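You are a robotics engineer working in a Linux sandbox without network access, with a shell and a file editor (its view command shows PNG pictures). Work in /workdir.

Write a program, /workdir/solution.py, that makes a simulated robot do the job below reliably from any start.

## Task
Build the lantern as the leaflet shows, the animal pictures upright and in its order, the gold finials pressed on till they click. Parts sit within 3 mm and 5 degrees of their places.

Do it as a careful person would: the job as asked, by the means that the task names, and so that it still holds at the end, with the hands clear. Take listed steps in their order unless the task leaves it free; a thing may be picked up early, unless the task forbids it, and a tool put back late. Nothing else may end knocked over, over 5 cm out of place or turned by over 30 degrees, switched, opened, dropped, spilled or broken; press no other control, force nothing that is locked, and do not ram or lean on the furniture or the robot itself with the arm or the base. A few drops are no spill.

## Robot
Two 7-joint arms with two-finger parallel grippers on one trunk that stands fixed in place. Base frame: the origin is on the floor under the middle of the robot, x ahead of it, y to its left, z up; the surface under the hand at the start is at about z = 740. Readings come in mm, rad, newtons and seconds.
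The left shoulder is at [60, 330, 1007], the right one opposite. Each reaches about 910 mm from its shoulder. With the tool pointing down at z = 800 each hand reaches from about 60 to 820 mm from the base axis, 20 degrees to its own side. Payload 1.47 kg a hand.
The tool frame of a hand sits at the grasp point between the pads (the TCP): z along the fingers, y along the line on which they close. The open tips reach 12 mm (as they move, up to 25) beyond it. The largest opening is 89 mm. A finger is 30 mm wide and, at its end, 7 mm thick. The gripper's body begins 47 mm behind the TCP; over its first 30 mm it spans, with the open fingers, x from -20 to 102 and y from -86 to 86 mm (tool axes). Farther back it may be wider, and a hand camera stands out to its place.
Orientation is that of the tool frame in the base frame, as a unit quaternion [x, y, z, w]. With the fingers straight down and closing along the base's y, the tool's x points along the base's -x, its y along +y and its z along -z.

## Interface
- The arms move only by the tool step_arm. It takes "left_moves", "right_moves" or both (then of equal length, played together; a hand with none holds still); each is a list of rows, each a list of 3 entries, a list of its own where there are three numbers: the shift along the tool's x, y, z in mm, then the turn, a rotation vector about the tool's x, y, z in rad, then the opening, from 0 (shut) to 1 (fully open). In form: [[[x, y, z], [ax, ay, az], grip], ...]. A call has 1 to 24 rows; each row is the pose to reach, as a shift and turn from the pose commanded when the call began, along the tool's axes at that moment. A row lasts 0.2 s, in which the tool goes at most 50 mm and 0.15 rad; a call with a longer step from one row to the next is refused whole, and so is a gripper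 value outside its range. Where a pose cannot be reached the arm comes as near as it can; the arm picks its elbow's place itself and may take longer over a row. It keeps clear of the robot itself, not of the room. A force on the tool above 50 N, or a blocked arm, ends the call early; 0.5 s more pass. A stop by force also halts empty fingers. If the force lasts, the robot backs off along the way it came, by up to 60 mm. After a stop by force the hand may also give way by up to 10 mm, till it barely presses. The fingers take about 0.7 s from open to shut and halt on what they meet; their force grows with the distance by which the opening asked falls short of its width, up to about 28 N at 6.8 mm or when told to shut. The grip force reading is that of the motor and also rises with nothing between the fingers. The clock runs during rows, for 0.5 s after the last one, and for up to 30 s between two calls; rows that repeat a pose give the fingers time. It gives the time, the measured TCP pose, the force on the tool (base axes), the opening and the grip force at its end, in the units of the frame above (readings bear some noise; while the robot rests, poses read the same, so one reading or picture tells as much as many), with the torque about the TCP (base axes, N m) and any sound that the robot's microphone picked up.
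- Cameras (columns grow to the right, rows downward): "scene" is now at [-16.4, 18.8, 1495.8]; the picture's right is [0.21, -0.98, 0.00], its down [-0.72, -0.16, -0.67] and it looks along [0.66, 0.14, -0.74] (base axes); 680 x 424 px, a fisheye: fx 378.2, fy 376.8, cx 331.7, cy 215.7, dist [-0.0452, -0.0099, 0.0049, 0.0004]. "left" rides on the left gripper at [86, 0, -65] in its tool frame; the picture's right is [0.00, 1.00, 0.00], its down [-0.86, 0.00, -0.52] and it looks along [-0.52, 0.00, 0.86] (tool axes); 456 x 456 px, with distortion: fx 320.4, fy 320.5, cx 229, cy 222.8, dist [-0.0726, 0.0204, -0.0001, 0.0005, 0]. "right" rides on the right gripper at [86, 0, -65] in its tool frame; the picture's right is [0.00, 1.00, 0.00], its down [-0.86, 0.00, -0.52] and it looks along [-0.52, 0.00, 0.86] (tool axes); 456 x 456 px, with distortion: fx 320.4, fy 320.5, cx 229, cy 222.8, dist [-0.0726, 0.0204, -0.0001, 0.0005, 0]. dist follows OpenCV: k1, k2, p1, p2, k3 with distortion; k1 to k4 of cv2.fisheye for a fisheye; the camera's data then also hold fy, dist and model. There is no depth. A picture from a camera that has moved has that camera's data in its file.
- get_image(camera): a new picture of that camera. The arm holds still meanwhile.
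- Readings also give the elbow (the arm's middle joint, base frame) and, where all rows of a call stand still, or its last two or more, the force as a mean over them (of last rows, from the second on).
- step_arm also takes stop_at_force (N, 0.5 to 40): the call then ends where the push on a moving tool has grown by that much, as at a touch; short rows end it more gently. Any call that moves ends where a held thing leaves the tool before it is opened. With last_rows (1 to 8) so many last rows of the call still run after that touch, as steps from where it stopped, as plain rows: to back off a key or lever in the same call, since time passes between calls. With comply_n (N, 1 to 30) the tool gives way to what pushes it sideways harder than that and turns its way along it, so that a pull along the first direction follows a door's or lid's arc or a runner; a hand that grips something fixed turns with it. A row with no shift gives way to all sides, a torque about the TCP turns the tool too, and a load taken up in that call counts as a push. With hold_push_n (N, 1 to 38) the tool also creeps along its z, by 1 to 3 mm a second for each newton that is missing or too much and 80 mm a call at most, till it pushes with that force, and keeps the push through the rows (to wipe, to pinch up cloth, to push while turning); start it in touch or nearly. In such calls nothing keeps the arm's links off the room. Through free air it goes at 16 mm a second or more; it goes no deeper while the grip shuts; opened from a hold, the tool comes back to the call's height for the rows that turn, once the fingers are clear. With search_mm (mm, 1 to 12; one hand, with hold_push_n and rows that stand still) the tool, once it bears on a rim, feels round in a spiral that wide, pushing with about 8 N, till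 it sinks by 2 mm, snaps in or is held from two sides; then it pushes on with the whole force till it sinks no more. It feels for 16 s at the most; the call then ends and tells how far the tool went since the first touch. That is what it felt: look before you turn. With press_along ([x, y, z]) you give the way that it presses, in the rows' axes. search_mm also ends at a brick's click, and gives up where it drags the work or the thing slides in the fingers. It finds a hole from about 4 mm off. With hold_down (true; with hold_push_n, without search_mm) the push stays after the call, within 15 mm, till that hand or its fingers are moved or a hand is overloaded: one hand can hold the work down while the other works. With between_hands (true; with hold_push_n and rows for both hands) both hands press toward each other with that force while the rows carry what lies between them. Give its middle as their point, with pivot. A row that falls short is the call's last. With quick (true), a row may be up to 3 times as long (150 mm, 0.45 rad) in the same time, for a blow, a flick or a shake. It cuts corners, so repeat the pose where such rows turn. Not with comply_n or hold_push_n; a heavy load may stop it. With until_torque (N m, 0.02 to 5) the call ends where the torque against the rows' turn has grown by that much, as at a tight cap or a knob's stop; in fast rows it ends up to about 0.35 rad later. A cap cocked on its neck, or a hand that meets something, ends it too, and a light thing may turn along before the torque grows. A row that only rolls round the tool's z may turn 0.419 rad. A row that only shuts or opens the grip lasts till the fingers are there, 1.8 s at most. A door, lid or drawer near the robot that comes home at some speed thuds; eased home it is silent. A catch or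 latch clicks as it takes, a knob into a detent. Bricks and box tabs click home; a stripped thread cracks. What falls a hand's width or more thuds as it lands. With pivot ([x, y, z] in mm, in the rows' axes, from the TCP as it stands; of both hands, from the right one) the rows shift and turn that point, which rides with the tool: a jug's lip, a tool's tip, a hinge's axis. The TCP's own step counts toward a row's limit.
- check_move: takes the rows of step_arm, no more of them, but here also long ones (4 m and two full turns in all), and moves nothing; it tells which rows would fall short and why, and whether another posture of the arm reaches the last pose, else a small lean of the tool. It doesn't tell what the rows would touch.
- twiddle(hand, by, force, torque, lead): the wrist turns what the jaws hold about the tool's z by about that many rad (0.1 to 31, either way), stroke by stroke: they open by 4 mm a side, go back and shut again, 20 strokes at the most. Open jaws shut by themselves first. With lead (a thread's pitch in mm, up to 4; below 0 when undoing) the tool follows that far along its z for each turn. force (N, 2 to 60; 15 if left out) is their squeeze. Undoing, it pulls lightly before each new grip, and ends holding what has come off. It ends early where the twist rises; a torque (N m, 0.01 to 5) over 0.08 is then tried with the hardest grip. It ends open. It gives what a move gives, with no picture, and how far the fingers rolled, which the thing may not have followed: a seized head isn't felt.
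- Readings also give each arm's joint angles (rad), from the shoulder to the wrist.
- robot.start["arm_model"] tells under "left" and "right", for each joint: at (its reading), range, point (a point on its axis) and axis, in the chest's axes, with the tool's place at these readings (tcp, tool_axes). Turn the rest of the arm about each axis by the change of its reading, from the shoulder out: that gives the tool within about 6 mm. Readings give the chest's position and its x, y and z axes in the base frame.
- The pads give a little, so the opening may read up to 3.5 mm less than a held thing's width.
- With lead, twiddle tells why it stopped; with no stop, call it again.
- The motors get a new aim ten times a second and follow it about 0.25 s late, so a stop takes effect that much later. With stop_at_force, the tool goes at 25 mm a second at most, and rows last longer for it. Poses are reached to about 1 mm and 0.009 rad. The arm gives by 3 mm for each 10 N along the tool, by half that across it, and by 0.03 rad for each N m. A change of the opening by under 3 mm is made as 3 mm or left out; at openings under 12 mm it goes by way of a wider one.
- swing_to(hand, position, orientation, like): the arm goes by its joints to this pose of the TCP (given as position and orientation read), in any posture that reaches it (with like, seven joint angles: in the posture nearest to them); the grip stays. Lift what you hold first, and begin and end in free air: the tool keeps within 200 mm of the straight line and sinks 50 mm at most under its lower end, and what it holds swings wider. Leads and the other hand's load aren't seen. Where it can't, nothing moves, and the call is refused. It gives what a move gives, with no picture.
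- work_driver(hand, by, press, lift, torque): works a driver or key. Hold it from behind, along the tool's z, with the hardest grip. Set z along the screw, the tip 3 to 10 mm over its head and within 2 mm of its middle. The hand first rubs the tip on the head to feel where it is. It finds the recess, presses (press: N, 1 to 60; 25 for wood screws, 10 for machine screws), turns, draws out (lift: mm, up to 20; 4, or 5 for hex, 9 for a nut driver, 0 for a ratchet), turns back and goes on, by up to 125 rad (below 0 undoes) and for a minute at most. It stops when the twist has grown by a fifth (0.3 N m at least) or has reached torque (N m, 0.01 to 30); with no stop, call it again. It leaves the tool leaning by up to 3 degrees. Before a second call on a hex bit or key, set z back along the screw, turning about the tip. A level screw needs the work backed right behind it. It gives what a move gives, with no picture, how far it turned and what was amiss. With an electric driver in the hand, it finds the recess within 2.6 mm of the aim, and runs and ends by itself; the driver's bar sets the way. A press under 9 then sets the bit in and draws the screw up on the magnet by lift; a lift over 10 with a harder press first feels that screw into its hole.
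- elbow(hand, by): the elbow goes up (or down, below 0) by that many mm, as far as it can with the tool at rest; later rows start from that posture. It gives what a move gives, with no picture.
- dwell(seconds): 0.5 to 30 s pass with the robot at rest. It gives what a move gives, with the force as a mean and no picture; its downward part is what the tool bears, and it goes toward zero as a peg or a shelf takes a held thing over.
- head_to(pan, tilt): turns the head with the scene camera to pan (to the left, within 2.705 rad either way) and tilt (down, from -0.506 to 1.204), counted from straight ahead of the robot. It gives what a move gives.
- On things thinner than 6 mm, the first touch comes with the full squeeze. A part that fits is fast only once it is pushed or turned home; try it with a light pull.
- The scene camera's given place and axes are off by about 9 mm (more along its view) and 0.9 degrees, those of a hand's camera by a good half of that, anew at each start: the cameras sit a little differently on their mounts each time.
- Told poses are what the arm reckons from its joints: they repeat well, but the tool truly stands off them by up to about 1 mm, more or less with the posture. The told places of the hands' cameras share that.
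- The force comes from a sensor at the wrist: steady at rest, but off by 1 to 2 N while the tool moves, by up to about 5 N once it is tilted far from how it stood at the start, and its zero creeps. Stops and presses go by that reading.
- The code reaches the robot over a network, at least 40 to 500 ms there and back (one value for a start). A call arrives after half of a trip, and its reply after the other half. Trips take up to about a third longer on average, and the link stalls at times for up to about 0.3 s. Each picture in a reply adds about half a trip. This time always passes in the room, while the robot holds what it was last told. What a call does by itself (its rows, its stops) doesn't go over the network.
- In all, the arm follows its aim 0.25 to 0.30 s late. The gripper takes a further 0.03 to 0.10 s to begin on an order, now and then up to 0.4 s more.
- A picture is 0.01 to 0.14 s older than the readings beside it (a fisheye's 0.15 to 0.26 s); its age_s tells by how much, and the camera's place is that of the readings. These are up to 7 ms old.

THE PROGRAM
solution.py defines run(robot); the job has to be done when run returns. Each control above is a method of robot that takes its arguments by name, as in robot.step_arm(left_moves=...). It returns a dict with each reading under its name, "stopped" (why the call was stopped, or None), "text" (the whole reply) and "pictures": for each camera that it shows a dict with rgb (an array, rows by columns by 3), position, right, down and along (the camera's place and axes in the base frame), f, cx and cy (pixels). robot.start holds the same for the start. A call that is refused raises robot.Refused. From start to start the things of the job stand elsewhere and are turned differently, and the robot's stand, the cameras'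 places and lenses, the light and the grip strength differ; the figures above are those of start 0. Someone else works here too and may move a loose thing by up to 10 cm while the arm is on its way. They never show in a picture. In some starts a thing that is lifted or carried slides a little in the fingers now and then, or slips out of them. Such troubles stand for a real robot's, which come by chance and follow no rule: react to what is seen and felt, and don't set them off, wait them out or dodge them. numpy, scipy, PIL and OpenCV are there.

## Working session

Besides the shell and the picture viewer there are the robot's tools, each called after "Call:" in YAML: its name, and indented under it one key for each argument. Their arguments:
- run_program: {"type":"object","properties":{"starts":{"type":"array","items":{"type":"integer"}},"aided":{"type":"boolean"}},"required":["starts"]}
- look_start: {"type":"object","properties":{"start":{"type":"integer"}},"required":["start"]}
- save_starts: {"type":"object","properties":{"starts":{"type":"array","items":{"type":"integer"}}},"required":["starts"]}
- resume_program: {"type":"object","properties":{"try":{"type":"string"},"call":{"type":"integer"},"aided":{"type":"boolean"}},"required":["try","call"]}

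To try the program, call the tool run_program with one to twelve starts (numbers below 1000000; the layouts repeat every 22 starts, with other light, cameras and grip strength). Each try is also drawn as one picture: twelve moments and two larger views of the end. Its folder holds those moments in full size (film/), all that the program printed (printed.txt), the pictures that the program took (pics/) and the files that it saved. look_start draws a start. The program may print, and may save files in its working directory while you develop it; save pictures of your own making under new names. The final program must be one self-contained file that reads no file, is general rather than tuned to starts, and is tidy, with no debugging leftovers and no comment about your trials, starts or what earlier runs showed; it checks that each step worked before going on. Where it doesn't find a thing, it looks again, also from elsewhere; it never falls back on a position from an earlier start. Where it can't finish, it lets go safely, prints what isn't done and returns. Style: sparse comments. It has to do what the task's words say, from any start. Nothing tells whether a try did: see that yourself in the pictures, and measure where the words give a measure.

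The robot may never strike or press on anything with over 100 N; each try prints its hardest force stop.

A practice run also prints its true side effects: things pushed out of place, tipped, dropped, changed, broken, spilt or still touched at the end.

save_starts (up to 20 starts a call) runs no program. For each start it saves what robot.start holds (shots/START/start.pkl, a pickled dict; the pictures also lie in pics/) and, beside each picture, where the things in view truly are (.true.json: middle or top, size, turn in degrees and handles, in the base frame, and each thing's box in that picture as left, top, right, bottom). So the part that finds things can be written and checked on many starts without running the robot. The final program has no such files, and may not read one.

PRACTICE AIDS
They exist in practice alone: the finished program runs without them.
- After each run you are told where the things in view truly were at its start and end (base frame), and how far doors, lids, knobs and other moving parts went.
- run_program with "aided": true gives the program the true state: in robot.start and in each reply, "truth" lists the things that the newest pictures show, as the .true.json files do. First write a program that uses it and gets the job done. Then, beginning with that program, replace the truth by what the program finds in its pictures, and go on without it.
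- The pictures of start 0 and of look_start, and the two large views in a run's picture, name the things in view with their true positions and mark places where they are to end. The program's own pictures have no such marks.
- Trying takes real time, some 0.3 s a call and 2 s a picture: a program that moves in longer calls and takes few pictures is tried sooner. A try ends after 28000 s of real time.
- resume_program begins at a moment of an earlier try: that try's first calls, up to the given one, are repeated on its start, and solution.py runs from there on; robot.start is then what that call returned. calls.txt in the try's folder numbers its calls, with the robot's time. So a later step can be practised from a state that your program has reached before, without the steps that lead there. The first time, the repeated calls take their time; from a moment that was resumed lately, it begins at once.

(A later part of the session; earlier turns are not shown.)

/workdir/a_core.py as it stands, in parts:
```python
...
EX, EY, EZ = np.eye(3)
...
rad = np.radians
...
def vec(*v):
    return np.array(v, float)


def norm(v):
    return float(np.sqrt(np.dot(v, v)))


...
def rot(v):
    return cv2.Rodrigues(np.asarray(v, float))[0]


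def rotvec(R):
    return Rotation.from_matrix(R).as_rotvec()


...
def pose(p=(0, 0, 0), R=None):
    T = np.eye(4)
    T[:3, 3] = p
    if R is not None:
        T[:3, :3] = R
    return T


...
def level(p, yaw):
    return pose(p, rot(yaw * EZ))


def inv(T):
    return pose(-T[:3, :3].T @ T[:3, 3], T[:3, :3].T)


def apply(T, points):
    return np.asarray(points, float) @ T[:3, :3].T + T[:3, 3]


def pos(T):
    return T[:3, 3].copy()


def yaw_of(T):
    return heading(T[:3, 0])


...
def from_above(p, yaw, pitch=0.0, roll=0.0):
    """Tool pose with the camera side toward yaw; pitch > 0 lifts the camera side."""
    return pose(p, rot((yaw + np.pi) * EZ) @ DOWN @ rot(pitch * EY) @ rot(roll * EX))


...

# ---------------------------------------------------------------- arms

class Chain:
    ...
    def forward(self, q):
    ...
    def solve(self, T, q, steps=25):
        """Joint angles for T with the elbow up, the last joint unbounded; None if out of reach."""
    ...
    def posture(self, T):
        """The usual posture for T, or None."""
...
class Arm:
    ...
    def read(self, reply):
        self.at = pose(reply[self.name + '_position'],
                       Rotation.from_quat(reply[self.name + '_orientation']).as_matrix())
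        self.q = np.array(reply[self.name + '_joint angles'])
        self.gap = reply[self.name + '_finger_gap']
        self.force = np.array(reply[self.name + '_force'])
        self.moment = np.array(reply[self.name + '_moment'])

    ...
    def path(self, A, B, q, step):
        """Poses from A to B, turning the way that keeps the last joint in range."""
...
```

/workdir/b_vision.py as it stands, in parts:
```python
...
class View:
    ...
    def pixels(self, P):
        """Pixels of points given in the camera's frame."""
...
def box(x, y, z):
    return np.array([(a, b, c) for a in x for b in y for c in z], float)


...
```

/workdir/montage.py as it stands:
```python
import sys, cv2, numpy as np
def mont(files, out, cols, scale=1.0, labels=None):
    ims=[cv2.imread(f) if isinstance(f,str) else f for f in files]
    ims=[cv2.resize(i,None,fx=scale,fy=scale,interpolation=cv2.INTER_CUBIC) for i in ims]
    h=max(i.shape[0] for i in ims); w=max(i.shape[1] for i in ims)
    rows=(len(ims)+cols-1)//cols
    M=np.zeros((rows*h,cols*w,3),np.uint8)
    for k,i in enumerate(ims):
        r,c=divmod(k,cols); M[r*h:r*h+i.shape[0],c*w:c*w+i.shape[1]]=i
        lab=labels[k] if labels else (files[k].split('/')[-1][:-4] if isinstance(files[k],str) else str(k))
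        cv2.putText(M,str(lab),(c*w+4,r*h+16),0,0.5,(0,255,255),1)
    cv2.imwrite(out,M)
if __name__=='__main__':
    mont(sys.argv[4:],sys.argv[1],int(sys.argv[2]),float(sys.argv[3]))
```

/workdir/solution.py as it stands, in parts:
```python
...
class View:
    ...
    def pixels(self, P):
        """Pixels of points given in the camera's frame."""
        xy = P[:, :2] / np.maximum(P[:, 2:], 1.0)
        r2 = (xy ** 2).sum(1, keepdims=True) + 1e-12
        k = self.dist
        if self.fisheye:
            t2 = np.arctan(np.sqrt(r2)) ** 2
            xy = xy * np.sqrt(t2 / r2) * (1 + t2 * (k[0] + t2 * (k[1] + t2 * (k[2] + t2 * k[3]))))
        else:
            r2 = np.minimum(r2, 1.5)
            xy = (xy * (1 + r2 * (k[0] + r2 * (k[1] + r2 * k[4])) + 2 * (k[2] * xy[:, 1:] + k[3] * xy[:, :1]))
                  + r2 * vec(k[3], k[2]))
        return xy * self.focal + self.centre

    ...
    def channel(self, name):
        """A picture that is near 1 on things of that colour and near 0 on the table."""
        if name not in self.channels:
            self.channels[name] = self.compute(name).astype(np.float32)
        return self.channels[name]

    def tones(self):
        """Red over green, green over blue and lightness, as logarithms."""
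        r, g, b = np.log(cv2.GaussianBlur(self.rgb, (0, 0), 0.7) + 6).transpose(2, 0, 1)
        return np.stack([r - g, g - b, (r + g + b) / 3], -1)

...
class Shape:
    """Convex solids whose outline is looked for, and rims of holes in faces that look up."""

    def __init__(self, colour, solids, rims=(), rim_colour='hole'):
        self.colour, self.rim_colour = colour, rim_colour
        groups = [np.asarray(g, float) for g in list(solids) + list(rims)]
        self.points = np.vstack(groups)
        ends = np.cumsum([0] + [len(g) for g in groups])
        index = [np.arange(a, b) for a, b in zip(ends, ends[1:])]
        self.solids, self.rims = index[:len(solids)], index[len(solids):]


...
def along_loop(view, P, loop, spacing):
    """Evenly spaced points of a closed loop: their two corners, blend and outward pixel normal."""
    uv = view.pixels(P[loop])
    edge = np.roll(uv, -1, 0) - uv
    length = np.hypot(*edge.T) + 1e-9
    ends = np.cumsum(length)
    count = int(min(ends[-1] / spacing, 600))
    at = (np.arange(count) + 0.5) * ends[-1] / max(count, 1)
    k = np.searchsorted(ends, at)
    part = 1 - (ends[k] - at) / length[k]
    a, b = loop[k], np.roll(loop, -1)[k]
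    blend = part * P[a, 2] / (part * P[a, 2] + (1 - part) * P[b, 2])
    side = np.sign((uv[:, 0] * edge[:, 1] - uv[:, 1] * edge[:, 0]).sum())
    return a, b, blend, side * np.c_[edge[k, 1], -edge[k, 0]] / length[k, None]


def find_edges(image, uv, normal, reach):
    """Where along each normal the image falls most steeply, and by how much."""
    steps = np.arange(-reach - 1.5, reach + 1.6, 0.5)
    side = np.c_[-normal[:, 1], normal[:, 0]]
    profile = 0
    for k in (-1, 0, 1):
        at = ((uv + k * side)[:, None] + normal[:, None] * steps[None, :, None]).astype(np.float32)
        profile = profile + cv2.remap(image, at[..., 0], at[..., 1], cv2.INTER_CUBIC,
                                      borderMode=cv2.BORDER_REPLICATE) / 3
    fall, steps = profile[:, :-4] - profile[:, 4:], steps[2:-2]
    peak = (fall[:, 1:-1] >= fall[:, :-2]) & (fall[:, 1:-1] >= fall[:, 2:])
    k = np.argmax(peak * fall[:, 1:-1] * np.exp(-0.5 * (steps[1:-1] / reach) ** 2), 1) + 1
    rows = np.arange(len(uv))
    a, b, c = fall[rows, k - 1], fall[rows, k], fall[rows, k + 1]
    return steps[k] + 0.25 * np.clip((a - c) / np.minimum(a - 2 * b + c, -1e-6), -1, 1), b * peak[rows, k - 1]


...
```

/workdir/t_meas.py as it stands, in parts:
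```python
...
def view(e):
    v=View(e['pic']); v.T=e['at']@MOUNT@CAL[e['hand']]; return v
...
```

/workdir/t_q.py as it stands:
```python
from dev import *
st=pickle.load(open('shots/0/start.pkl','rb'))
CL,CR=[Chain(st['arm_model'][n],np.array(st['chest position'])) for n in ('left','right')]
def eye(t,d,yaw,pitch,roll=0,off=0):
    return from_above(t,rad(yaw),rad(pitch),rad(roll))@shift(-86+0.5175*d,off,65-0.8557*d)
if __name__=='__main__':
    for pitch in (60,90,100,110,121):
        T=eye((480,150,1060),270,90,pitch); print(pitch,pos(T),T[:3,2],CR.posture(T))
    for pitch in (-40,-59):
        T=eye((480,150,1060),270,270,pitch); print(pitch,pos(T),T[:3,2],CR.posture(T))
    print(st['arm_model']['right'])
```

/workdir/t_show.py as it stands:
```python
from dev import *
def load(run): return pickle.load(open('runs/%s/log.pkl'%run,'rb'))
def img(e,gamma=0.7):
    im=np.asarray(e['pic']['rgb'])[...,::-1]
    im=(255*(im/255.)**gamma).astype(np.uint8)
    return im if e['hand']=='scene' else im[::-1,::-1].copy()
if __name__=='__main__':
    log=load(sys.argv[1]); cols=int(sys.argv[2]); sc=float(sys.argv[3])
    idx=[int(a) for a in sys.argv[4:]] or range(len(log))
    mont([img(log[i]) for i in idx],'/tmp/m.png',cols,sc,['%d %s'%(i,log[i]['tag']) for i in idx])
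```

```bash
cd /workdir
python3 - <<'E'
from t_show import *
from t_q import *
def track(qa,qb,p):
    best=min(((norm(pos(CR.forward(qa+(qb-qa)*s)[0])-p),s) for s in np.linspace(0,1,201)))
    q=qa+(qb-qa)*best[1]; T,pts,ax=CR.forward(q); print('dist',best,'elbow',pts[3],'axis',ax[3],'wrist',pts[5],'q',q)
log=load('020_start230')
qa=CR.posture(from_above((300,-350,1100),0)); qb=CR.posture(eye((430,-220,740),450,0,31))
track(qa,qb,vec(385.7,-264.2,1084.8))
print([ (e['tag'],e['q']) for e in log if e['hand']=='right'])
track(log[-1]['q'],qb,vec(416.8,-152.9,1083.5))
print('end elbow',CR.forward(qb)[1][3])
log=load('019_start222')
for e in log:
    if e['hand']=='right': T,pts,ax=CR.forward(e['q']); print(e['tag'],pos(T),pts[3],ax[3])
for r in ('012_start0','013_start0'):
  for e in load(r):
    if e['hand']=='right': T,pts,ax=CR.forward(e['q']); q=CR.posture(e['at']); print(e['tag'],pos(T),'elbow',pts[3],'planned',CR.forward(q)[1][3] if q is not None else None,e['q'])
E
grep -h "^\[(" runs/020_start230/log.txt runs/019_start222/log.txt -A1 | cut -c1-100
```

```text
dist (4.8653736902402205, np.float64(0.78)) elbow [-111.73 -393.09 1241.81] axis [-0.33  0.94  0.01] wrist [ 217.09 -277.96 1285.96] q [ 0.35 -0.84 -0.01  2.51 -0.23  1.1   0.42]
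[('top', array([ 0.26, -0.83,  0.05,  2.51, -0.18,  1.08,  0.4 ])), ('top', array([ 0.22,  0.08,  0.02,  1.8 , -0.19,  0.74,  0.35])), ('base', array([ 0.86,  0.28, -0.04,  2.02, -0.07,  0.23,  0.11])), ('base', array([ 1.09,  0.42, -0.13,  1.72, -0.59,  0.81,  2.06])), ('base', array([ 0.63,  0.33,  0.14,  1.89,  0.55,  0.53, -1.68]))]
dist (0.6092189856547273, np.float64(0.8150000000000001)) elbow [ -55.23 -392.06 1274.35] axis [-0.49  0.87 -0.01] wrist [ 251.6  -221.27 1269.96] q [ 0.5  -0.63  0.01  2.44 -0.14  0.88  0.15]
end elbow [-105.31 -414.83 1239.57]
top [ 415.34 -210.89 1102.23] [  21.87 -379.15 1298.09] [-0.38  0.92  0.1 ]
top [ 660.93 -199.78 1090.89] [ 132.21 -308.2  1294.89] [-0.24  0.97 -0.01]
base [517.86 151.43 945.18] [ 162.55 -222.47 1264.79] [-0.72  0.69  0.  ]
base [501.97 160.37 933.51] [ 155.19 -172.81 1240.98] [-0.81  0.58 -0.06]
base [512.14 146.   932.46] [ 188.72 -231.44 1256.52] [-0.68  0.73  0.07]
cat pre [ 600.89 -119.8   905.27] elbow [ 207.5  -306.82 1264.45] planned [ 207.44 -306.73 1264.47] [0.12 0.35 0.11 1.86 0.62 0.89 1.45]
cat held [ 600.85 -119.35 1039.76] elbow [ 175.55 -311.83 1280.66] planned [ 175.23 -311.42 1280.77] [0.12 0.23 0.07 1.65 0.53 1.18 1.63]
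both [449.49 -39.48 983.71] elbow [  76.45 -319.54 1303.98] planned [  76.59 -319.99 1303.99] [ 0.41 -0.11  0.06  2.23  0.64  0.88  1.66]
bear pre [ 594.59 -239.13  905.85] elbow [ 196.03 -336.1  1271.65] planned [ 196.28 -338.84 1271.45] [-0.06  0.3   0.05  1.91  0.61  1.01  1.26]
bear held [ 594.37 -240.23 1040.16] elbow [ 162.55 -335.61 1286.35] planned [ 162.15 -336.81 1286.47] [-0.07  0.17  0.02  1.7   0.54  1.3   1.43]
both [449.62 -39.31 983.31] elbow [  76.8  -318.86 1303.93] planned [  77.08 -319.77 1303.95] [ 0.39 -0.11  0.08  2.22  0.63  0.88  1.67]
railR pre [ 477.03 -201.92  840.86] elbow [ 133.08 -308.24 1294.68] planned [ 132.82 -307.8  1294.71] [ 0.28  0.08  0.02  2.34 -0.01  0.72  0.46]
railR held [ 478.12 -202.49 1039.36] elbow [  68.83 -326.12 1304.47] planned [  69.31 -327.34 1304.47] [ 0.26 -0.14  0.03  1.99  0.    1.29  0.45]
railR above [350.77  -0.18 785.78] elbow [ 140.96 -246.5  1280.9 ] planned [ 136.85 -242.93 1280.97] [ 0.77  0.23  0.08  2.35 -0.03  0.57  0.87]
railR in [350.56   0.38 771.74] elbow [ 145.16 -236.56 1276.37] planned [ 143.67 -235.16 1276.35] [ 0.82  0.26  0.03  2.35 -0.01  0.53  0.85]
railR done [349.86   0.33 831.77] elbow [ 117.46 -266.55 1292.  ] planned [ 116.62 -265.7  1291.98] [ 0.81  0.12  0.04  2.33 -0.    0.7   0.85]
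railR pre [ 617.65 -308.48  841.71] elbow [ 230.41 -322.65 1250.9 ] planned [ 230.45 -323.46 1250.89] [ 0.05  0.43 -0.01  1.84  0.01  0.87  1.  ]
railR held [ 615.93 -308.51 1039.57] elbow [ 188.31 -323.95 1275.48] planned [ 188.51 -325.15 1275.41] [ 0.06  0.27 -0.02  1.49  0.01  1.38  0.99]
railR above [350.13  -0.25 785.84] elbow [ 145.25 -251.4  1281.05] planned [ 136.27 -243.46 1281.3 ] [ 0.67  0.23  0.18  2.36 -0.07  0.56  0.9 ]
railR in [350.24   0.18 770.57] elbow [ 154.07 -244.14 1275.93] planned [ 143.59 -235.12 1276.36] [ 0.67  0.27  0.17  2.36 -0.09  0.52  0.91]
railR done [350.37  -0.14 830.74] elbow [ 121.55 -270.2  1291.94] planned [ 116.71 -265.77 1291.98] [ 0.65  0.12  0.2   2.33 -0.03  0.69  0.87]
railR pre [ 616.25 -308.04  840.74] elbow [ 229.9  -322.15 1251.24] planned [ 229.98 -323.32 1251.21] [ 0.05  0.43 -0.01  1.85  0.01  0.86  0.99]
railR held [ 616.66 -307.26 1039.89] elbow [ 189.08 -323.42 1275.09] planned [ 188.9  -325.04 1275.21] [ 0.06  0.27 -0.03  1.49  0.01  1.38  1.  ]
railR above [350.73  -0.44 786.4 ] elbow [ 144.19 -250.93 1281.25] planned [ 136.5  -243.48 1281.24] [ 0.68  0.22  0.16  2.36 -0.06  0.56  0.89]
railR in [349.38   0.23 770.77] elbow [ 152.51 -243.53 1276.28] planned [ 143.37 -235.27 1276.48] [ 0.69  0.26  0.16  2.36 -0.08  0.52  0.91]
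railR done [349.15  -0.7  830.89] elbow [ 120.24 -270.4  1292.26] planned [ 116.1  -266.33 1292.23] [ 0.67  0.11  0.18  2.34 -0.03  0.69  0.87]
[(0.6141746044158936, array([[  1.  ,   0.  ,   0.  , 532.57],
       [  0.  ,   1.  ,   0.  , 177.7 ],
--
[(0.5818701982498169, array([[  1.  ,   0.  ,   0.  , 552.25],
       [  0.  ,   1.  ,   0.  , 189.91],
```

```bash
cd /workdir
cat > t_grip.py <<'E'
from t_meas import *
def tip(g): return 25-0.003*max(g-24,0)**2
def hand(g):
    t,h=tip(g),g/2
    B=[]
    for s in (1,-1):
        for x,y,z in ((15,(0,7),(-12,0)),(15,(0,12),(-40,-12)),(15,(3,24),(-54,-36)),(11,(6,36),(-66,-46)),(11,(6,50-0.12*g),(-78,-56))):
            B.append(((-x,x),sorted(s*(h+v) for v in y),(t+z[0],t+z[1])))
    B+=[((-27,27),(-52,52),(-90,-46)),((-38,38),(-52,52),(-190,-90)),((-60,-32),(-16,16),(-120,-82)),((68,104),(-15,15),(-100,-60)),((30,80),(-9,9),(-160,-85))]
    return B
def over(v,T,g,n=None):
    im=(255*(np.clip(v.rgb[...,::-1],0,255)/255)**0.5).astype(np.uint8).copy()
    for b in hand(g)[:n]:
        P=apply(inv(v.T)@T,box(*b))
        if P[:,2].min()>5: cv2.polylines(im,[cv2.convexHull(np.rint(v.pixels(P)).astype(np.int32))],True,(0,255,0),1)
    return im[::-1,::-1].copy()
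ims=[]
log=load('010_start0')
for i in (0,1,3,5):
    e=log[i]; ims.append(over(view(e),e['L'],e['gaps'][0] if 'gaps' in e else {0:89,1:89,3:30,5:0}[i]))
log=load('011_start0')
for i in (0,5,26): e=log[i]; ims.append(over(view(e),e['at'],e['gap'],10))
e=load('013_start0')[24]; ims.append(over(view(e),e['at'],e['gap'],10))
mont(ims,'/tmp/m.png',4,1.05)
E
python3 t_grip.py
```

```text
(no output)
```

View /tmp/m.png

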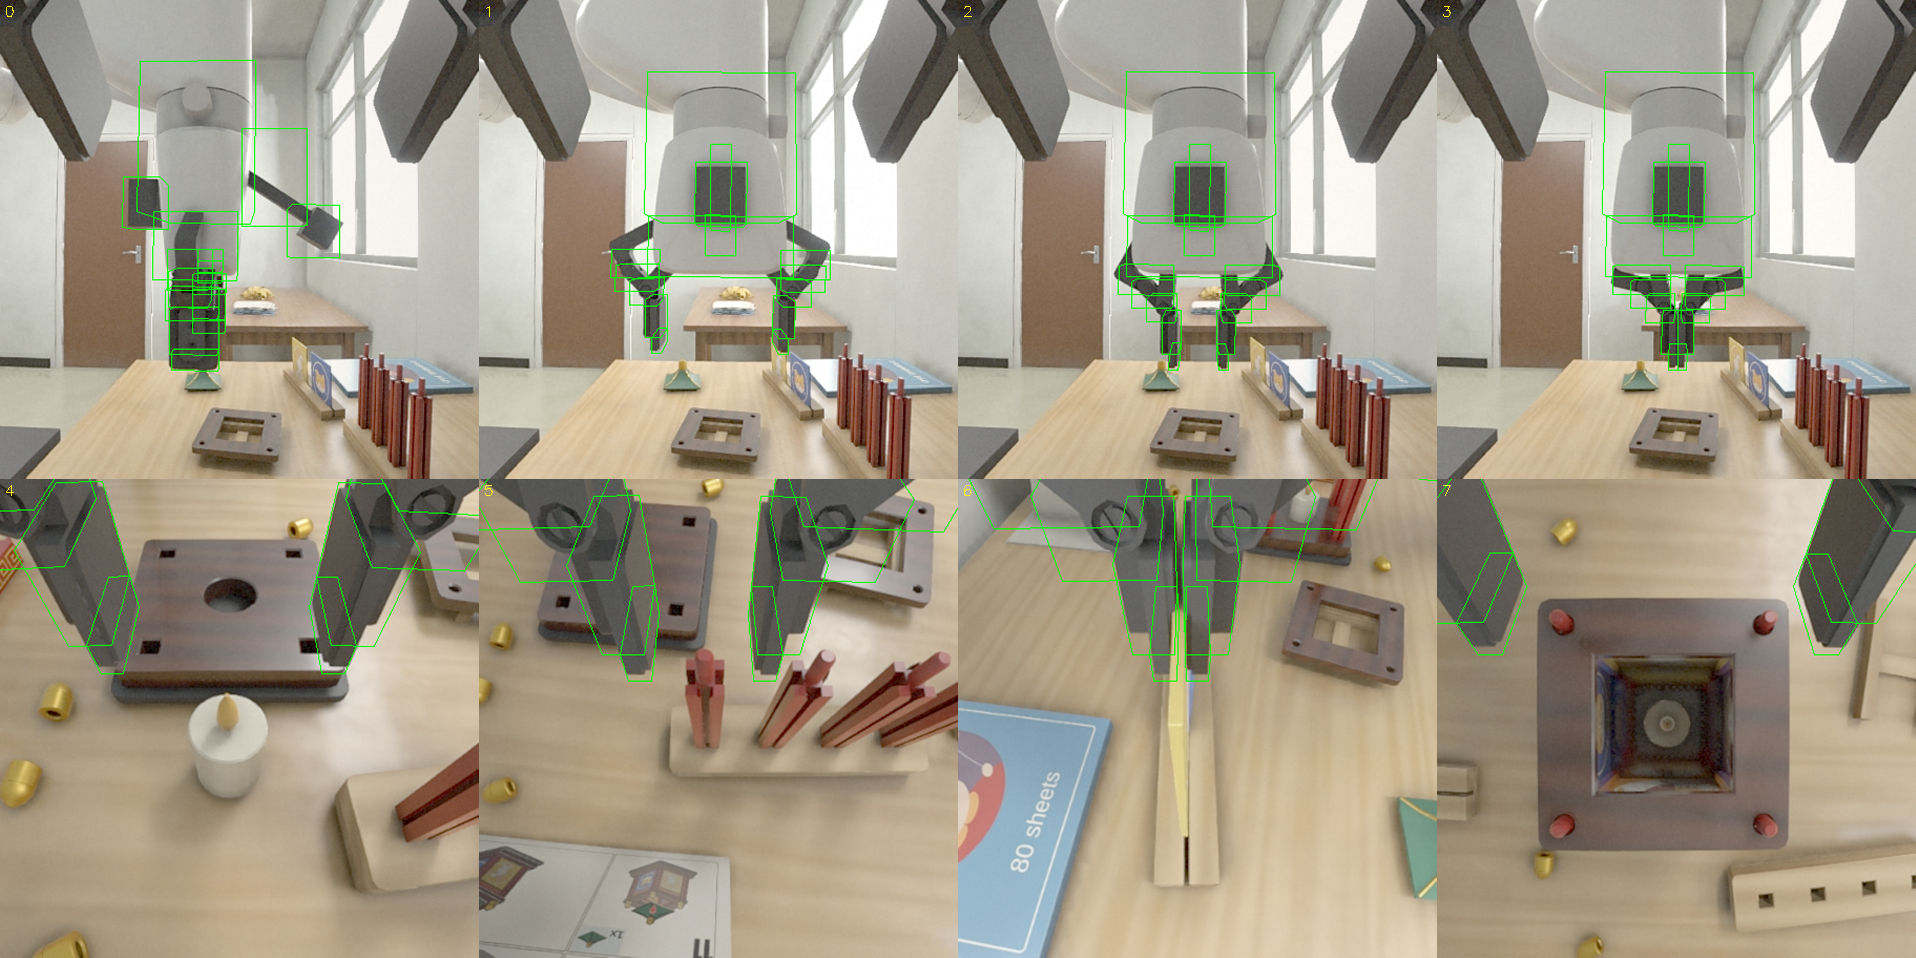

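```bash
cd /workdir && mkdir -p old && cp a_core.py b_vision.py c_models.py dev.py x_util.py old/ && python3 - <<'E'
s=open('a_core.py').read()
i=s.index('# ---------------------------------------------------------------- arms')
geo=s[:i]+'''def block(x, y, z):
    """Lowest and highest corner of a box; a single number stands for that far either way."""
    return np.array([(-s, s) if np.isscalar(s) else sorted(s) for s in (x, y, z)], float).T


def corners(b):
    return np.array([(x, y, z) for x in b[:, 0] for y in b[:, 1] for z in b[:, 2]])


def skin(blocks, spacing):
    """Points spread over the faces of boxes."""
    points = []
    for low, high in blocks:
        step = max(spacing, (high - low).max() / 10)
        grid = np.stack(np.meshgrid(*[np.linspace(a, b, int(np.ceil((b - a) / step)) + 1)
                                      for a, b in zip(low, high)]), -1).reshape(-1, 3)
        points.append(grid[((grid == low) | (grid == high)).any(1)])
    return np.vstack(points)


class Boxes:
    """Boxes in the room, given as groups of (blocks, pose)."""

    def __init__(self, groups):
        items = [(b, T) for blocks, T in groups for b in blocks]
        self.axes = np.array([T[:3, :3] for _, T in items]).reshape(-1, 3, 3)
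        self.middle = np.array([apply(T, b.mean(0)) for b, T in items]).reshape(-1, 1, 3)
        self.half = np.array([(b[1] - b[0]) / 2 for b, _ in items]).reshape(-1, 1, 3)

    def distances(self, points, which=slice(None)):
        out = np.abs((points - self.middle[which]) @ self.axes[which]) - self.half[which]
        return np.sqrt((np.maximum(out, 0) ** 2).sum(-1)) + np.minimum(out.max(-1), 0)

    def room(self, points, enough=40.0):
        """Least distance from the points to any box, counted up to `enough`."""
        middle = (points.min(0) + points.max(0)) / 2
        near = self.distances(middle)[:, 0] < norm(points.max(0) - middle) + enough
        return float(min(enough, self.distances(points, near).min())) if near.any() else enough

    def cut(self, origin, points, grow=1.0):
        """Which of the lines from origin to the points meet a box."""
        start = (origin - self.middle) @ self.axes
        step = (points - origin) @ self.axes + 1e-9
        a, b = (-self.half - grow - start) / step, (self.half + grow - start) / step
        enter, leave = np.minimum(a, b).max(-1), np.maximum(a, b).min(-1)
        return ((enter < leave) & (enter < 1) & (enter > 0)).any(0)


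'''
open('a_geo.py','w').write(geo.rstrip()+'\n')
open('d_arms.py','w').write('\n\n'+s[i:])
E
cat > b_vision.py <<'E'


# ---------------------------------------------------------------- pictures

class View:
    """A picture and the pose of its camera: a told pose and a correction to it."""

    def __init__(self, picture, told, camera, hands):
        self.rgb = np.asarray(picture['rgb'], np.float32)
        self.told, self.camera, self.hands = told, camera, hands
        self.focal = vec(picture['f'], picture.get('fy', picture['f']))
        self.centre = vec(picture['cx'], picture['cy'])
        self.dist = np.r_[picture.get('dist', []), np.zeros(5)][:5]
        self.fisheye = picture.get('model') == 'fisheye'
        self.size = self.rgb.shape[1::-1]
        self.channels = {}
        logs = np.log(cv2.GaussianBlur(self.rgb, (0, 0), 0.7) + 6).transpose(2, 0, 1)
        self.tones = np.stack([logs[0] - logs[1], logs[1] - logs[2], logs.mean(0)], -1)
        self.tones -= camera.wood_tone(self.tones[::3, ::3].reshape(-1, 3))

    @property
    def T(self):
        return self.told @ self.camera.fix

    def pixels(self, P):
        """Pixels of points given in the camera's frame."""
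        xy = P[:, :2] / np.maximum(P[:, 2:], 1.0)
        r2 = (xy ** 2).sum(1, keepdims=True) + 1e-12
        k = self.dist
        if self.fisheye:
            t2 = np.arctan(np.sqrt(r2)) ** 2
            xy = xy * np.sqrt(t2 / r2) * (1 + t2 * (k[0] + t2 * (k[1] + t2 * (k[2] + t2 * k[3]))))
        else:
            r2 = np.minimum(r2, 1.5)
            xy = (xy * (1 + r2 * (k[0] + r2 * (k[1] + r2 * k[4])) + 2 * (k[2] * xy[:, 1:] + k[3] * xy[:, :1]))
                  + r2 * vec(k[3], k[2]))
        return xy * self.focal + self.centre

    def project(self, points):
        return self.pixels(apply(inv(self.T), np.reshape(points, (-1, 3))))

    def on_level(self, uv, z):
        """Where the pixels' rays meet the height z."""
        K = np.array([[self.focal[0], 0, self.centre[0]], [0, self.focal[1], self.centre[1]], [0, 0, 1]])
        uv = np.array(uv, float).reshape(-1, 1, 2)
        xy = cv2.fisheye.undistortPoints(uv, K, self.dist[:4]) if self.fisheye else cv2.undistortPoints(uv, K, self.dist)
        rays = np.c_[xy.reshape(-1, 2), np.ones(len(uv))] @ self.T[:3, :3].T
        return pos(self.T) + rays * (z - self.T[2, 3]) / np.minimum(rays[:, 2:], -1e-3)

    def inside(self, uv, margin=0):
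        return ((uv >= margin) & (uv <= np.array(self.size) - 1 - margin)).all(-1)

    def paint(self, solids):
        """Mask of convex solids, each given by its corners in the camera's frame."""
        canvas = np.zeros(self.size[::-1], np.uint8)
        for P in solids:
            P = P[P[:, 2] > 5]
            if len(P) > 3:
                outline = cv2.convexHull(np.clip(self.pixels(P) * 8, -3e4, 3e4).astype(np.int32))
                cv2.fillConvexPoly(canvas, outline, 1, shift=3)
        return canvas

    def cover(self, groups):
        """Mask of the hands and of further groups of (blocks, pose)."""
        back = inv(self.T)
        return self.paint([apply(back @ T, corners(b)) for blocks, T in self.hands + groups for b in blocks])

    def channel(self, colour):
        """A picture that is near 1 on things of that colour and near 0 on the table."""
        if colour not in self.channels:
            self.channels[colour] = np.float32(COLOURS[colour](*self.tones.transpose(2, 0, 1)))
        return self.channels[colour]


class Camera:
    """What has been learnt about a camera: how it sits on its mount and how it sees the table's wood."""

    def __init__(self):
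        self.fix = np.eye(4)
        self.wood = vec(0.28, 0.46, 4.5)
        self.settled = False

    def wood_tone(self, tones):
        spread = vec(0.07, 0.12, 1.0) if self.settled else vec(0.17, 0.24, 0.9)
        wooden = (np.abs(tones - self.wood) < spread).all(1)
        if wooden.mean() < 0.06:
            return self.wood
        tone = np.median(tones[wooden], 0)
        if not self.settled:
            self.wood, self.settled = tone, True
        return tone


class Shape:
    """Convex solids whose outline is looked for, and rims of holes in faces that look up."""

    def __init__(self, colour, solids, blocks, rims=(), rim_colour='hole'):
        self.colour, self.rim_colour, self.blocks = colour, rim_colour, blocks
        groups = [np.asarray(g, float) for g in list(solids) + list(rims)]
        self.points = np.vstack(groups)
        ends = np.cumsum([0] + [len(g) for g in groups])
        index = [np.arange(a, b) for a, b in zip(ends, ends[1:])]
        self.solids, self.rims = index[:len(solids)], index[len(solids):]
        self.middle = (self.points.min(0) + self.points.max(0)) / 2


def lathe(profile, sides=32):
    t = (np.arange(sides) + 0.5) * 2 * np.pi / sides
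    return np.vstack([np.c_[r * np.cos(t), r * np.sin(t), np.full(sides, z)] for r, z in profile])


def square(half, z):
    return np.array([(half, half, z), (-half, half, z), (-half, -half, z), (half, -half, z)], float)


def rounded(half, radius, levels):
    t = np.linspace(0, np.pi / 2, 6)
    arc = np.c_[np.cos(t), np.sin(t)] * radius + half - radius
    ring = np.vstack([arc * s for s in ((1, 1), (-1, 1), (-1, -1), (1, -1))])
    return np.vstack([np.c_[ring, np.full(len(ring), z)] for z in levels])


def along_loop(view, P, loop, spacing):
    """Evenly spaced points of a closed loop: their two corners, blend and outward pixel normal."""
    uv = view.pixels(P[loop])
    edge = np.roll(uv, -1, 0) - uv
    length = np.hypot(*edge.T) + 1e-9
    ends = np.cumsum(length)
    count = int(min(ends[-1] / spacing, 600))
    at = (np.arange(count) + 0.5) * ends[-1] / max(count, 1)
    k = np.searchsorted(ends, at)
    part = 1 - (ends[k] - at) / length[k]
    a, b = loop[k], np.roll(loop, -1)[k]
    blend = part * P[a, 2] / (part * P[a, 2] + (1 - part) * P[b, 2])
    side = np.sign((uv[:, 0] * edge[:, 1] - uv[:, 1] * edge[:, 0]).sum())
    return a, b, blend, side * np.c_[edge[k, 1], -edge[k, 0]] / length[k, None]


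def find_edges(image, uv, normal, reach):
    """Where along each normal the image falls most steeply, and by how much."""
    steps = np.arange(-reach - 1.5, reach + 1.6, 0.5)
    side = np.c_[-normal[:, 1], normal[:, 0]]
    profile = 0
    for k in (-1, 0, 1):
        at = ((uv + k * side)[:, None] + normal[:, None] * steps[None, :, None]).astype(np.float32)
        profile = profile + cv2.remap(image, at[..., 0], at[..., 1], cv2.INTER_CUBIC,
                                      borderMode=cv2.BORDER_REPLICATE) / 3
    fall, steps = profile[:, :-4] - profile[:, 4:], steps[2:-2]
    peak = (fall[:, 1:-1] >= fall[:, :-2]) & (fall[:, 1:-1] >= fall[:, 2:])
    k = np.argmax(peak * fall[:, 1:-1] * np.exp(-0.5 * (steps[1:-1] / reach) ** 2), 1) + 1
    rows = np.arange(len(uv))
    a, b, c = fall[rows, k - 1], fall[rows, k], fall[rows, k + 1]
    return steps[k] + 0.25 * np.clip((a - c) / np.minimum(a - 2 * b + c, -1e-6), -1, 1), b * peak[rows, k - 1]


class Sight:
    """A shape as one view should show it, among things (shape, pose) that may hide its edges."""

    def __init__(self, view, shape, others=()):
        self.view, self.shape = view, shape
        self.screens = Boxes(view.hands + [(s.blocks, T) for s, T in others])
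        self.alike = Boxes([(s.blocks, T) for s, T in others if s.colour == shape.colour])

    def measure(self, M, reach):
        """Find the edges near where they lie when the shape's pose in the camera's frame is M."""
        view, shape = self.view, self.shape
        P = apply(M, shape.points)
        own = view.paint([P[s] for s in shape.solids])
        loops = [(s[cv2.convexHull(np.float32(P[s, :2] / P[s, 2:]), returnPoints=False).ravel()], True)
                 for s in shape.solids if P[s, 2].min() > 5]
        loops += [(r, False) for r in shape.rims if P[r, 2].min() > 5]
        found = [np.zeros((0, 8))]
        for loop, outer in loops:
            a, b, blend, normal = along_loop(view, P, loop, 2.0)
            points = P[a] + (P[b] - P[a]) * blend[:, None]
            uv = view.pixels(points)
            keep = np.flatnonzero(view.inside(uv, 5))
            u, v = np.rint(uv[keep] + 2.0 * normal[keep]).astype(int).T
            keep = keep[own[v, u] * outer == 0]
            hidden = self.screens.cut(pos(view.T), apply(view.T, points[keep]))
            keep = keep[~(hidden | outer & self.alike.cut(pos(view.T), apply(view.T, 5 * points[keep])))]
            if len(keep):
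                image = view.channel(shape.colour if outer else shape.rim_colour)
                offset, strength = find_edges(image, uv[keep], normal[keep], reach)
                place = (uv[keep] * normal[keep]).sum(1) + offset
                found.append(np.c_[a[keep], b[keep], blend[keep], normal[keep], place, strength,
                                   np.full(len(keep), outer)])
        found = np.vstack(found)
        a, b = shape.points[found[:, :2].T.astype(int)]
        self.points, self.normal, self.place = a + (b - a) * found[:, 2:3], found[:, 3:5], found[:, 5]
        self.weight = np.clip((found[:, 6] - 0.06) / 0.14, 0, 1) * (0.5 + 0.5 * found[:, 7])

    def errors(self, M):
        return (self.view.pixels(apply(M, self.points)) * self.normal).sum(1) - self.place


class Fit:
    """Adjusts x, zero beforehand give or take sigma, till the sights lie on the pictures' edges.

    poses(x) gives for each sight its shape's pose in the camera's frame.
    """

    def __init__(self, sights, poses, sigma, reaches=(10, 7, 5, 3, 2, 2)):
        sigma = np.asarray(sigma, float)
        x = np.zeros(len(sigma))

        def errors(y):
            return np.concatenate([s.errors(M) for s, M in zip(sights, poses(y * sigma))])

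        for reach in reaches:
            for sight, M in zip(sights, poses(x * sigma)):
                sight.measure(M, reach)
            weight = np.concatenate([s.weight for s in sights])
            e = errors(x)
            J = np.column_stack([(errors(x + 0.01 * d) - e) / 0.01 for d in np.eye(len(x))])
            dx = np.zeros(len(x))
            for scale in (0.7 * reach, 0.4 * reach, 0.25 * reach, 0.25 * reach):
                w = weight / (1 + ((e + J @ dx) / scale) ** 2) ** 2
                H = J.T @ (J * w[:, None]) + np.eye(len(x))
                dx = -np.linalg.solve(H, J.T @ (w * e) + x)
            x += dx
        self.x = x * sigma
        self.spread = np.sqrt(np.diag(np.linalg.inv(H))) * sigma
        good = (np.abs(e + J @ dx) < 1.2) & (weight > 0.1)
        self.count, self.tried = int(good.sum()), len(good)
        self.score = self.count / max(self.tried, 12)


def nudge(x):
    return pose(x[:3], rot(x[3:6]))
E
cat > c_models.py <<'E'


# ---------------------------------------------------------------- the parts

def above(x):
    return np.maximum(x, 0)


# Each takes red over green, green over blue and lightness, as logarithms less those of the table.
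COLOURS = {
    'dark': lambda rg, gb, light: (1 - np.exp(light)) / 0.55,
    'hole': lambda rg, gb, light: -light,
    'red': lambda rg, gb, light: rg / 0.65,
}

PITCH = 52.0
DECK = 28.0
CORNERS = ((1, 1), (1, -1), (-1, 1), (-1, -1))
BASE = Shape('dark', [rounded(73, 7, (10, DECK)), rounded(80, 10, (3.5, 10.5))],
             [block(73, 73, (0, DECK)), block(80, 80, (0, 11))],
             [square(6, DECK - 1) + (a * PITCH, b * PITCH, 0) for a, b in CORNERS])
CANDLE = Shape('pale', [lathe([(19, 0), (19, 48)])], [block(18, 18, (0, 48)), block(5, 5, (48, 75))])
POST = Shape('red', [corners(block(9, 9, (17, 136))), corners(block(5.6, 5.6, (0, 17))),
                     lathe([(4, 136), (4, 155), (2, 158)], 16)],
             [block(9, 9, (17, 136)), block(5.6, 5.6, (0, 17)), block(4, 4, (136, 158))])
SHEET = block(47, 1.5, (0, 96))
PANES = {name: Shape(name, [corners(SHEET)], [SHEET]) for name in ('rabbit', 'dog', 'cat', 'bear')}
BARS = [block(42, 6, (0, 22)), block(47, 1.5, (0, 22))]
RAIL = Shape('red', [corners(b) for b in BARS], BARS)
FRAME = Shape('stain', [rounded(66, 7, (0, 10))],
              [block(66, (s * 36, s * 66), (0, 10)) for s in (1, -1)] +
              [block((s * 36, s * 66), 36, (0, 10)) for s in (1, -1)],
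              [lathe([(5.5, 9)], 16) + (a * PITCH, b * PITCH, 0) for a, b in CORNERS])
FINIAL = Shape('gold', [lathe([(9, 0), (9, 17.5), (7.5, 19.5), (5, 22.5), (1.5, 25)])], [block(9, 9, (0, 25))])
ROOF = Shape('green', [np.vstack([square(42, 9), square(42, 12), square(27, 19)]),
                       np.vstack([square(27, 19), square(17, 29)]), np.vstack([square(17, 29), square(11, 38)])],
             [block(35, 35, (0, 9)), block(42, 42, (9, 16)), block(30, 30, (16, 23)), block(20, 20, (23, 33)),
              block(13, 13, (33, 38)), block(10, 10, (38, 61))])

MOUNT = pose((86, 0, -65), rot(rad(-31.15) * EY) @ rot(rad(90) * EZ))


def reach_of_tips(gap):
    return 25 - 0.003 * max(gap - 24, 0) ** 2


def finger_blocks(gap):
    tip, half = reach_of_tips(gap), gap / 2
    outer = 50 - 0.11 * gap
    links = ((15, 0, 7, 0, 12), (15, 0, 12, 12, 40), (13, 3, 23, 38, 54), (11, 6, 36, 47, 66), (11, 6, outer, 57, 82))
    return [block(x, (s * (half + a), s * (half + b)), (tip - c, tip - d)) for s in (1, -1) for x, a, b, c, d in links]


BODY = [block(27, 52, (-90, -46)), block(38, 52, (-190, -90)), block((-60, -32), 16, (-120, -82)),
        block((68, 104), 15, (-100, -60)), block((30, 80), 9, (-135, -88))]
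E
cat > dev.py <<'E'
import pickle,glob,sys,os,json
import numpy as np
from montage import mont
for f in ('a_geo.py','b_vision.py','c_models.py','d_arms.py','e_world.py','f_plan.py'):
    if os.path.exists('/workdir/'+f): exec(compile(open('/workdir/'+f).read(),f,'exec'))
np.set_printoptions(precision=2,suppress=True,linewidth=170)
def load(run): return pickle.load(open('/workdir/runs/%s/log.pkl'%run,'rb'))
SURVEYS=[r[14:] for r in sorted(glob.glob('/workdir/runs/01[89]_*')+glob.glob('/workdir/runs/02[01]_*'),key=lambda r:int(r.split('start')[1]))]
def bgr(view,gamma=0.7): return (255*(np.clip(view.rgb[...,::-1],0,255)/255)**gamma).astype(np.uint8).copy()
def upright(view,im): return im if view.fisheye else im[::-1,::-1].copy()
def draw(sights,Ts,zoom=3,pad=20,crop=True,reach=3):
    view=sights[0].view; im=cv2.resize(bgr(view),None,fx=zoom,fy=zoom,interpolation=cv2.INTER_CUBIC); alluv=[np.zeros((0,2))]
    for s,T in zip(sights,Ts):
        M=inv(view.T)@T; s.measure(M,reach)
        if not len(s.points): continue
        uv=view.pixels(apply(M,s.points)); r=s.errors(M); alluv.append(uv)
        for p,d,w in zip(uv,r,s.weight):
            c=(0,255,0) if abs(d)<0.6 and w>0.1 else (0,255,255) if abs(d)<1.2 and w>0.1 else (255,0,255) if w>0.1 else (255,128,0)
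            cv2.circle(im,tuple(np.rint((p+0.5)*zoom-0.5).astype(int)),0 if zoom<3 else 1,c,-1)
    uv=np.vstack(alluv)
    if crop and len(uv):
        a=np.maximum((uv.min(0)-pad)*zoom,0).astype(int); b=((uv.max(0)+pad)*zoom).astype(int)
        im=im[a[1]:b[1],a[0]:b[0]]
    return upright(view,im)
def mkview(e,cams):
    p=e['pic']
    if e['hand']=='scene':
        told=pose(p['position'],rot(rotvec(np.column_stack([p['right'],p['down'],p['along']]))))
    else: told=e['at']@MOUNT
    hands=[]
    for n,T,g in (('left',e['L'],e['gaps'][0]),('right',e['R'],e['gaps'][1])):
        hands.append((finger_blocks(g)+([] if n==e['hand'] else BODY),T))
    return View(p,told,cams[e['hand']],hands)
def things_of(log):
    seen={}
    for e in log:
        t=e.get('truth')
        if t:
            for u in (t['things'] if isinstance(t,dict) else t): seen[(u['name'],tuple(u['centre']))]=u
    return list(seen.values())
E
cat > t_cal.py <<'E'
from dev import *
import re,time
out={}
for r in SURVEYS:
    log=load(r); cams={n:Camera() for n in ('scene','left','right')}
    V=[mkview(e,cams) for e in log]
    m=re.findall(r'[-\d.]+(?=\s*\],)',open('runs/%s/log.txt'%r).read().split('[(')[1])
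    B=level((float(m[0]),float(m[1]),740),0); t0=time.time(); line=r[-3:]
    for name in ('left','right','scene'):
        cam=cams[name]; S=[Sight(v,BASE) for v,e in zip(V,log) if e['hand']==name and e['tag'] in('base','scene')]
        sb={'left':[20,20,1.5,0.05],'right':[1,1,1,0.003],'scene':[1e-3]*3+[1e-6]}[name]
        Bx=B
        for reaches in ((25,18,12,8,5),(5,3,2,2)):
            f=Fit(S,lambda x:[inv(s.view.T@nudge(x[4:]))@level(pos(Bx)+x[:3],yaw_of(Bx)+x[3]) for s in S],sb+[5,5,8,.015,.015,.015],reaches)
            Bx=level(pos(Bx)+f.x[:3],yaw_of(Bx)+f.x[3]); cam.fix=cam.fix@nudge(f.x[4:])
        if name=='left': B=Bx; line+=' B %s %.2f'%(pos(B),np.degrees(yaw_of(B)))
        if name=='right': line+=' dR %s %.2f'%(pos(Bx)-pos(B),np.degrees(yaw_of(Bx)-yaw_of(B)))
        line+=' %s %.2f'%(name[0],f.score)+(' %.2f %.2f %.2f'%tuple(cam.wood))
    print(line); out[r]=dict(B=B,fix={n:c.fix for n,c in cams.items()})
pickle.dump(out,open('cal.pkl','wb'))
T=things_of(log); print(sorted(set((t['name'],tuple(t['size'])) for r in SURVEYS for t in things_of(load(r)))))
E
time python3 t_cal.py
```

```text
220 B [539.41 198.64 738.64] -2.34 l 0.91 0.21 0.39 4.87 dR [0.19 0.11 1.9 ] 0.34 r 0.94 0.24 0.38 4.62 s 0.98 0.20 0.38 4.28
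221 B [540.05 100.47 738.76] -2.20 l 0.94 0.22 0.38 4.88 dR [ 0.57  1.18 -2.34] 0.30 r 0.96 0.19 0.34 4.70 s 0.95 0.21 0.37 4.20
222 B [541.03 201.05 739.3 ] -0.58 l 0.88 0.19 0.36 4.76 dR [-1.08 -0.12  0.16] 0.01 r 0.98 0.22 0.40 4.51 s 0.96 0.22 0.39 4.22
223 B [540.18  99.46 739.12] 0.72 l 0.90 0.21 0.37 4.94 dR [-1.05 -0.4   3.49] -0.21 r 0.94 0.24 0.40 4.65 s 0.92 0.21 0.42 4.04
224 B [539.42 200.42 739.53] 0.28 l 0.93 0.16 0.34 4.87 dR [ 1.3  -0.08 -3.27] -0.17 r 0.89 0.17 0.34 4.56 s 0.99 0.22 0.39 4.14
225 B [539.57  50.11 738.67] -1.30 l 0.91 0.23 0.36 4.77 dR [ 0.69  0.49 -1.24] 0.18 r 0.98 0.23 0.37 4.74 s 0.94 0.22 0.37 4.32
226 B [540.28 149.86 738.49] -0.80 l 0.94 0.23 0.38 4.68 dR [ 0.75  0.46 -1.9 ] -0.03 r 0.96 0.21 0.34 4.65 s 0.96 0.21 0.40 4.31
227 B [539.7  149.53 738.75] 0.51 l 0.95 0.19 0.34 4.94 dR [ 1.51  0.5  -1.47] -0.08 r 0.92 0.21 0.36 4.65 s 0.96 0.20 0.35 4.25
228 B [540.5  149.89 740.22] -0.31 l 0.99 0.19 0.37 4.99 dR [-0.41 -1.93  0.87] -0.10 r 0.91 0.28 0.41 4.65 s 1.00 0.18 0.37 4.20
229 B [590.   150.44 738.16] -1.77 l 0.87 0.19 0.36 4.77 dR [ 0.54 -0.38  1.61] 0.34 r 0.95 0.19 0.32 4.83 s 0.99 0.20 0.37 4.17
230 B [540.41 199.85 739.64] -0.56 l 0.90 0.21 0.38 4.67 dR [-0.21 -0.19  0.89] 0.01 r 0.93 0.21 0.36 4.58 s 0.99 0.22 0.34 4.24
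231 B [589.13 148.69 740.75] 0.87 l 0.99 0.19 0.39 4.80 dR [ 1.07  1.73 -2.85] -0.37 r 0.98 0.21 0.40 4.62 s 0.97 0.23 0.40 4.30
232 B [539.97 150.28 739.88] -0.67 l 0.96 0.29 0.40 4.84 dR [ 0.02 -0.28  1.24] -0.07 r 0.94 0.20 0.35 4.51 s 0.95 0.26 0.40 4.24
233 B [540.26 199.68 741.51] -0.29 l 0.94 0.19 0.35 4.89 dR [ 0.88  0.81 -5.15] -0.08 r 0.98 0.23 0.41 4.61 s 0.98 0.25 0.41 4.24
234 B [590.76 149.39 738.7 ] -0.75 l 0.94 0.22 0.36 4.95 dR [ 0.41  2.85 -2.42] -0.02 r 0.94 0.21 0.34 4.72 s 0.97 0.20 0.37 4.18
235 B [590.53  99.67 739.96] -0.42 l 0.89 0.20 0.34 4.72 dR [-0.7   1.16 -1.63] -0.08 r 0.96 0.18 0.37 4.61 s 0.98 0.22 0.40 4.25
236 B [539.18 100.08 739.84] -0.52 l 0.93 0.18 0.36 4.85 dR [-1.08 -1.98  2.09] 0.08 r 0.92 0.21 0.34 4.61 s 0.98 0.23 0.40 4.19
237 B [540.1   49.92 738.8 ] -0.87 l 0.95 0.20 0.36 4.81 dR [-0.55  0.08  0.69] -0.03 r 0.96 0.13 0.29 4.53 s 0.95 0.21 0.37 4.24
238 B [540.35 100.62 739.11] 1.14 l 0.98 0.23 0.38 4.87 dR [ 0.2  -0.07 -0.6 ] -0.40 r 0.94 0.20 0.35 4.64 s 0.94 0.22 0.38 4.33
239 B [539.    50.76 739.67] -0.00 l 0.95 0.20 0.39 4.87 dR [ 4.11  1.66 -5.43] -0.19 r 0.95 0.21 0.37 4.66 s 0.94 0.21 0.38 4.20
240 B [540.34  99.69 739.15] -0.76 l 0.98 0.22 0.36 4.68 dR [-1.74 -0.35  3.  ] -0.11 r 0.96 0.23 0.36 4.64 s 0.99 0.20 0.37 4.14
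241 B [539.27 150.95 739.02] -1.46 l 0.98 0.22 0.39 4.69 dR [ 1.16 -0.73 -0.76] 0.10 r 0.95 0.20 0.35 4.74 s 0.99 0.21 0.37 4.21
[('bear pane', (94.0, 3.0, 96.0)), ('cat pane', (94.0, 3.0, 96.0)), ('dog pane', (94.0, 3.0, 96.0)), ('electric candle', (38.0, 38.0, 75.0)), ('fret rail', (94.0, 12.0, 22.0)), ('gold finial', (18.0, 18.0, 25.0)), ('grooved post', (18.0, 18.0, 158.0)), ('lantern roof', (84.0, 84.0, 61.0)), ('rabbit pane', (94.0, 3.0, 96.0)), ('top frame', (132.0, 132.0, 10.0))]
real	0m29.645s
user	0m22.230s
sys	0m0.405s
```

```bash
cd /workdir && python3 - <<'E'
from dev import *
ims=[]
for r,i in ((SURVEYS[1],4),(SURVEYS[5],10),(SURVEYS[9],1)):
    log=load(r); cams={n:Camera() for n in ('scene','left','right')}
    v=mkview(log[i],cams); ims.append(upright(v,bgr(v,0.45))[:190]); print(log[i]['gaps'])
mont(ims,'/tmp/m.png',1,2.6)
c=pickle.load(open('cal0.pkl','rb'))
for n in ('left','right'): print(pos(c[n]),np.degrees(rotvec(c[n][:3,:3])))
e=load(SURVEYS[1])[4]; p=e['pic']; told=pose(p['position'],np.column_stack([p['right'],p['down'],p['along']])); print(inv(e['at'])@told,MOUNT)
E
```

```text
(88.8, 88.8)
(88.8, 88.8)
(88.7, 88.7)
[-3.07  1.94  9.27] [ 0.47 -0.76  0.1 ]
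[ 0.81 -2.24  3.65] [-0.42  0.32 -0.22]
[[  0.    -0.86  -0.52  87.19]
 [  1.     0.     0.    -0.  ]
 [ -0.    -0.52   0.86 -64.77]
 [  0.     0.     0.     1.  ]] [[  0.    -0.86  -0.52  86.  ]
 [  1.     0.     0.     0.  ]
 [  0.    -0.52   0.86 -65.  ]
 [  0.     0.     0.     1.  ]]
```

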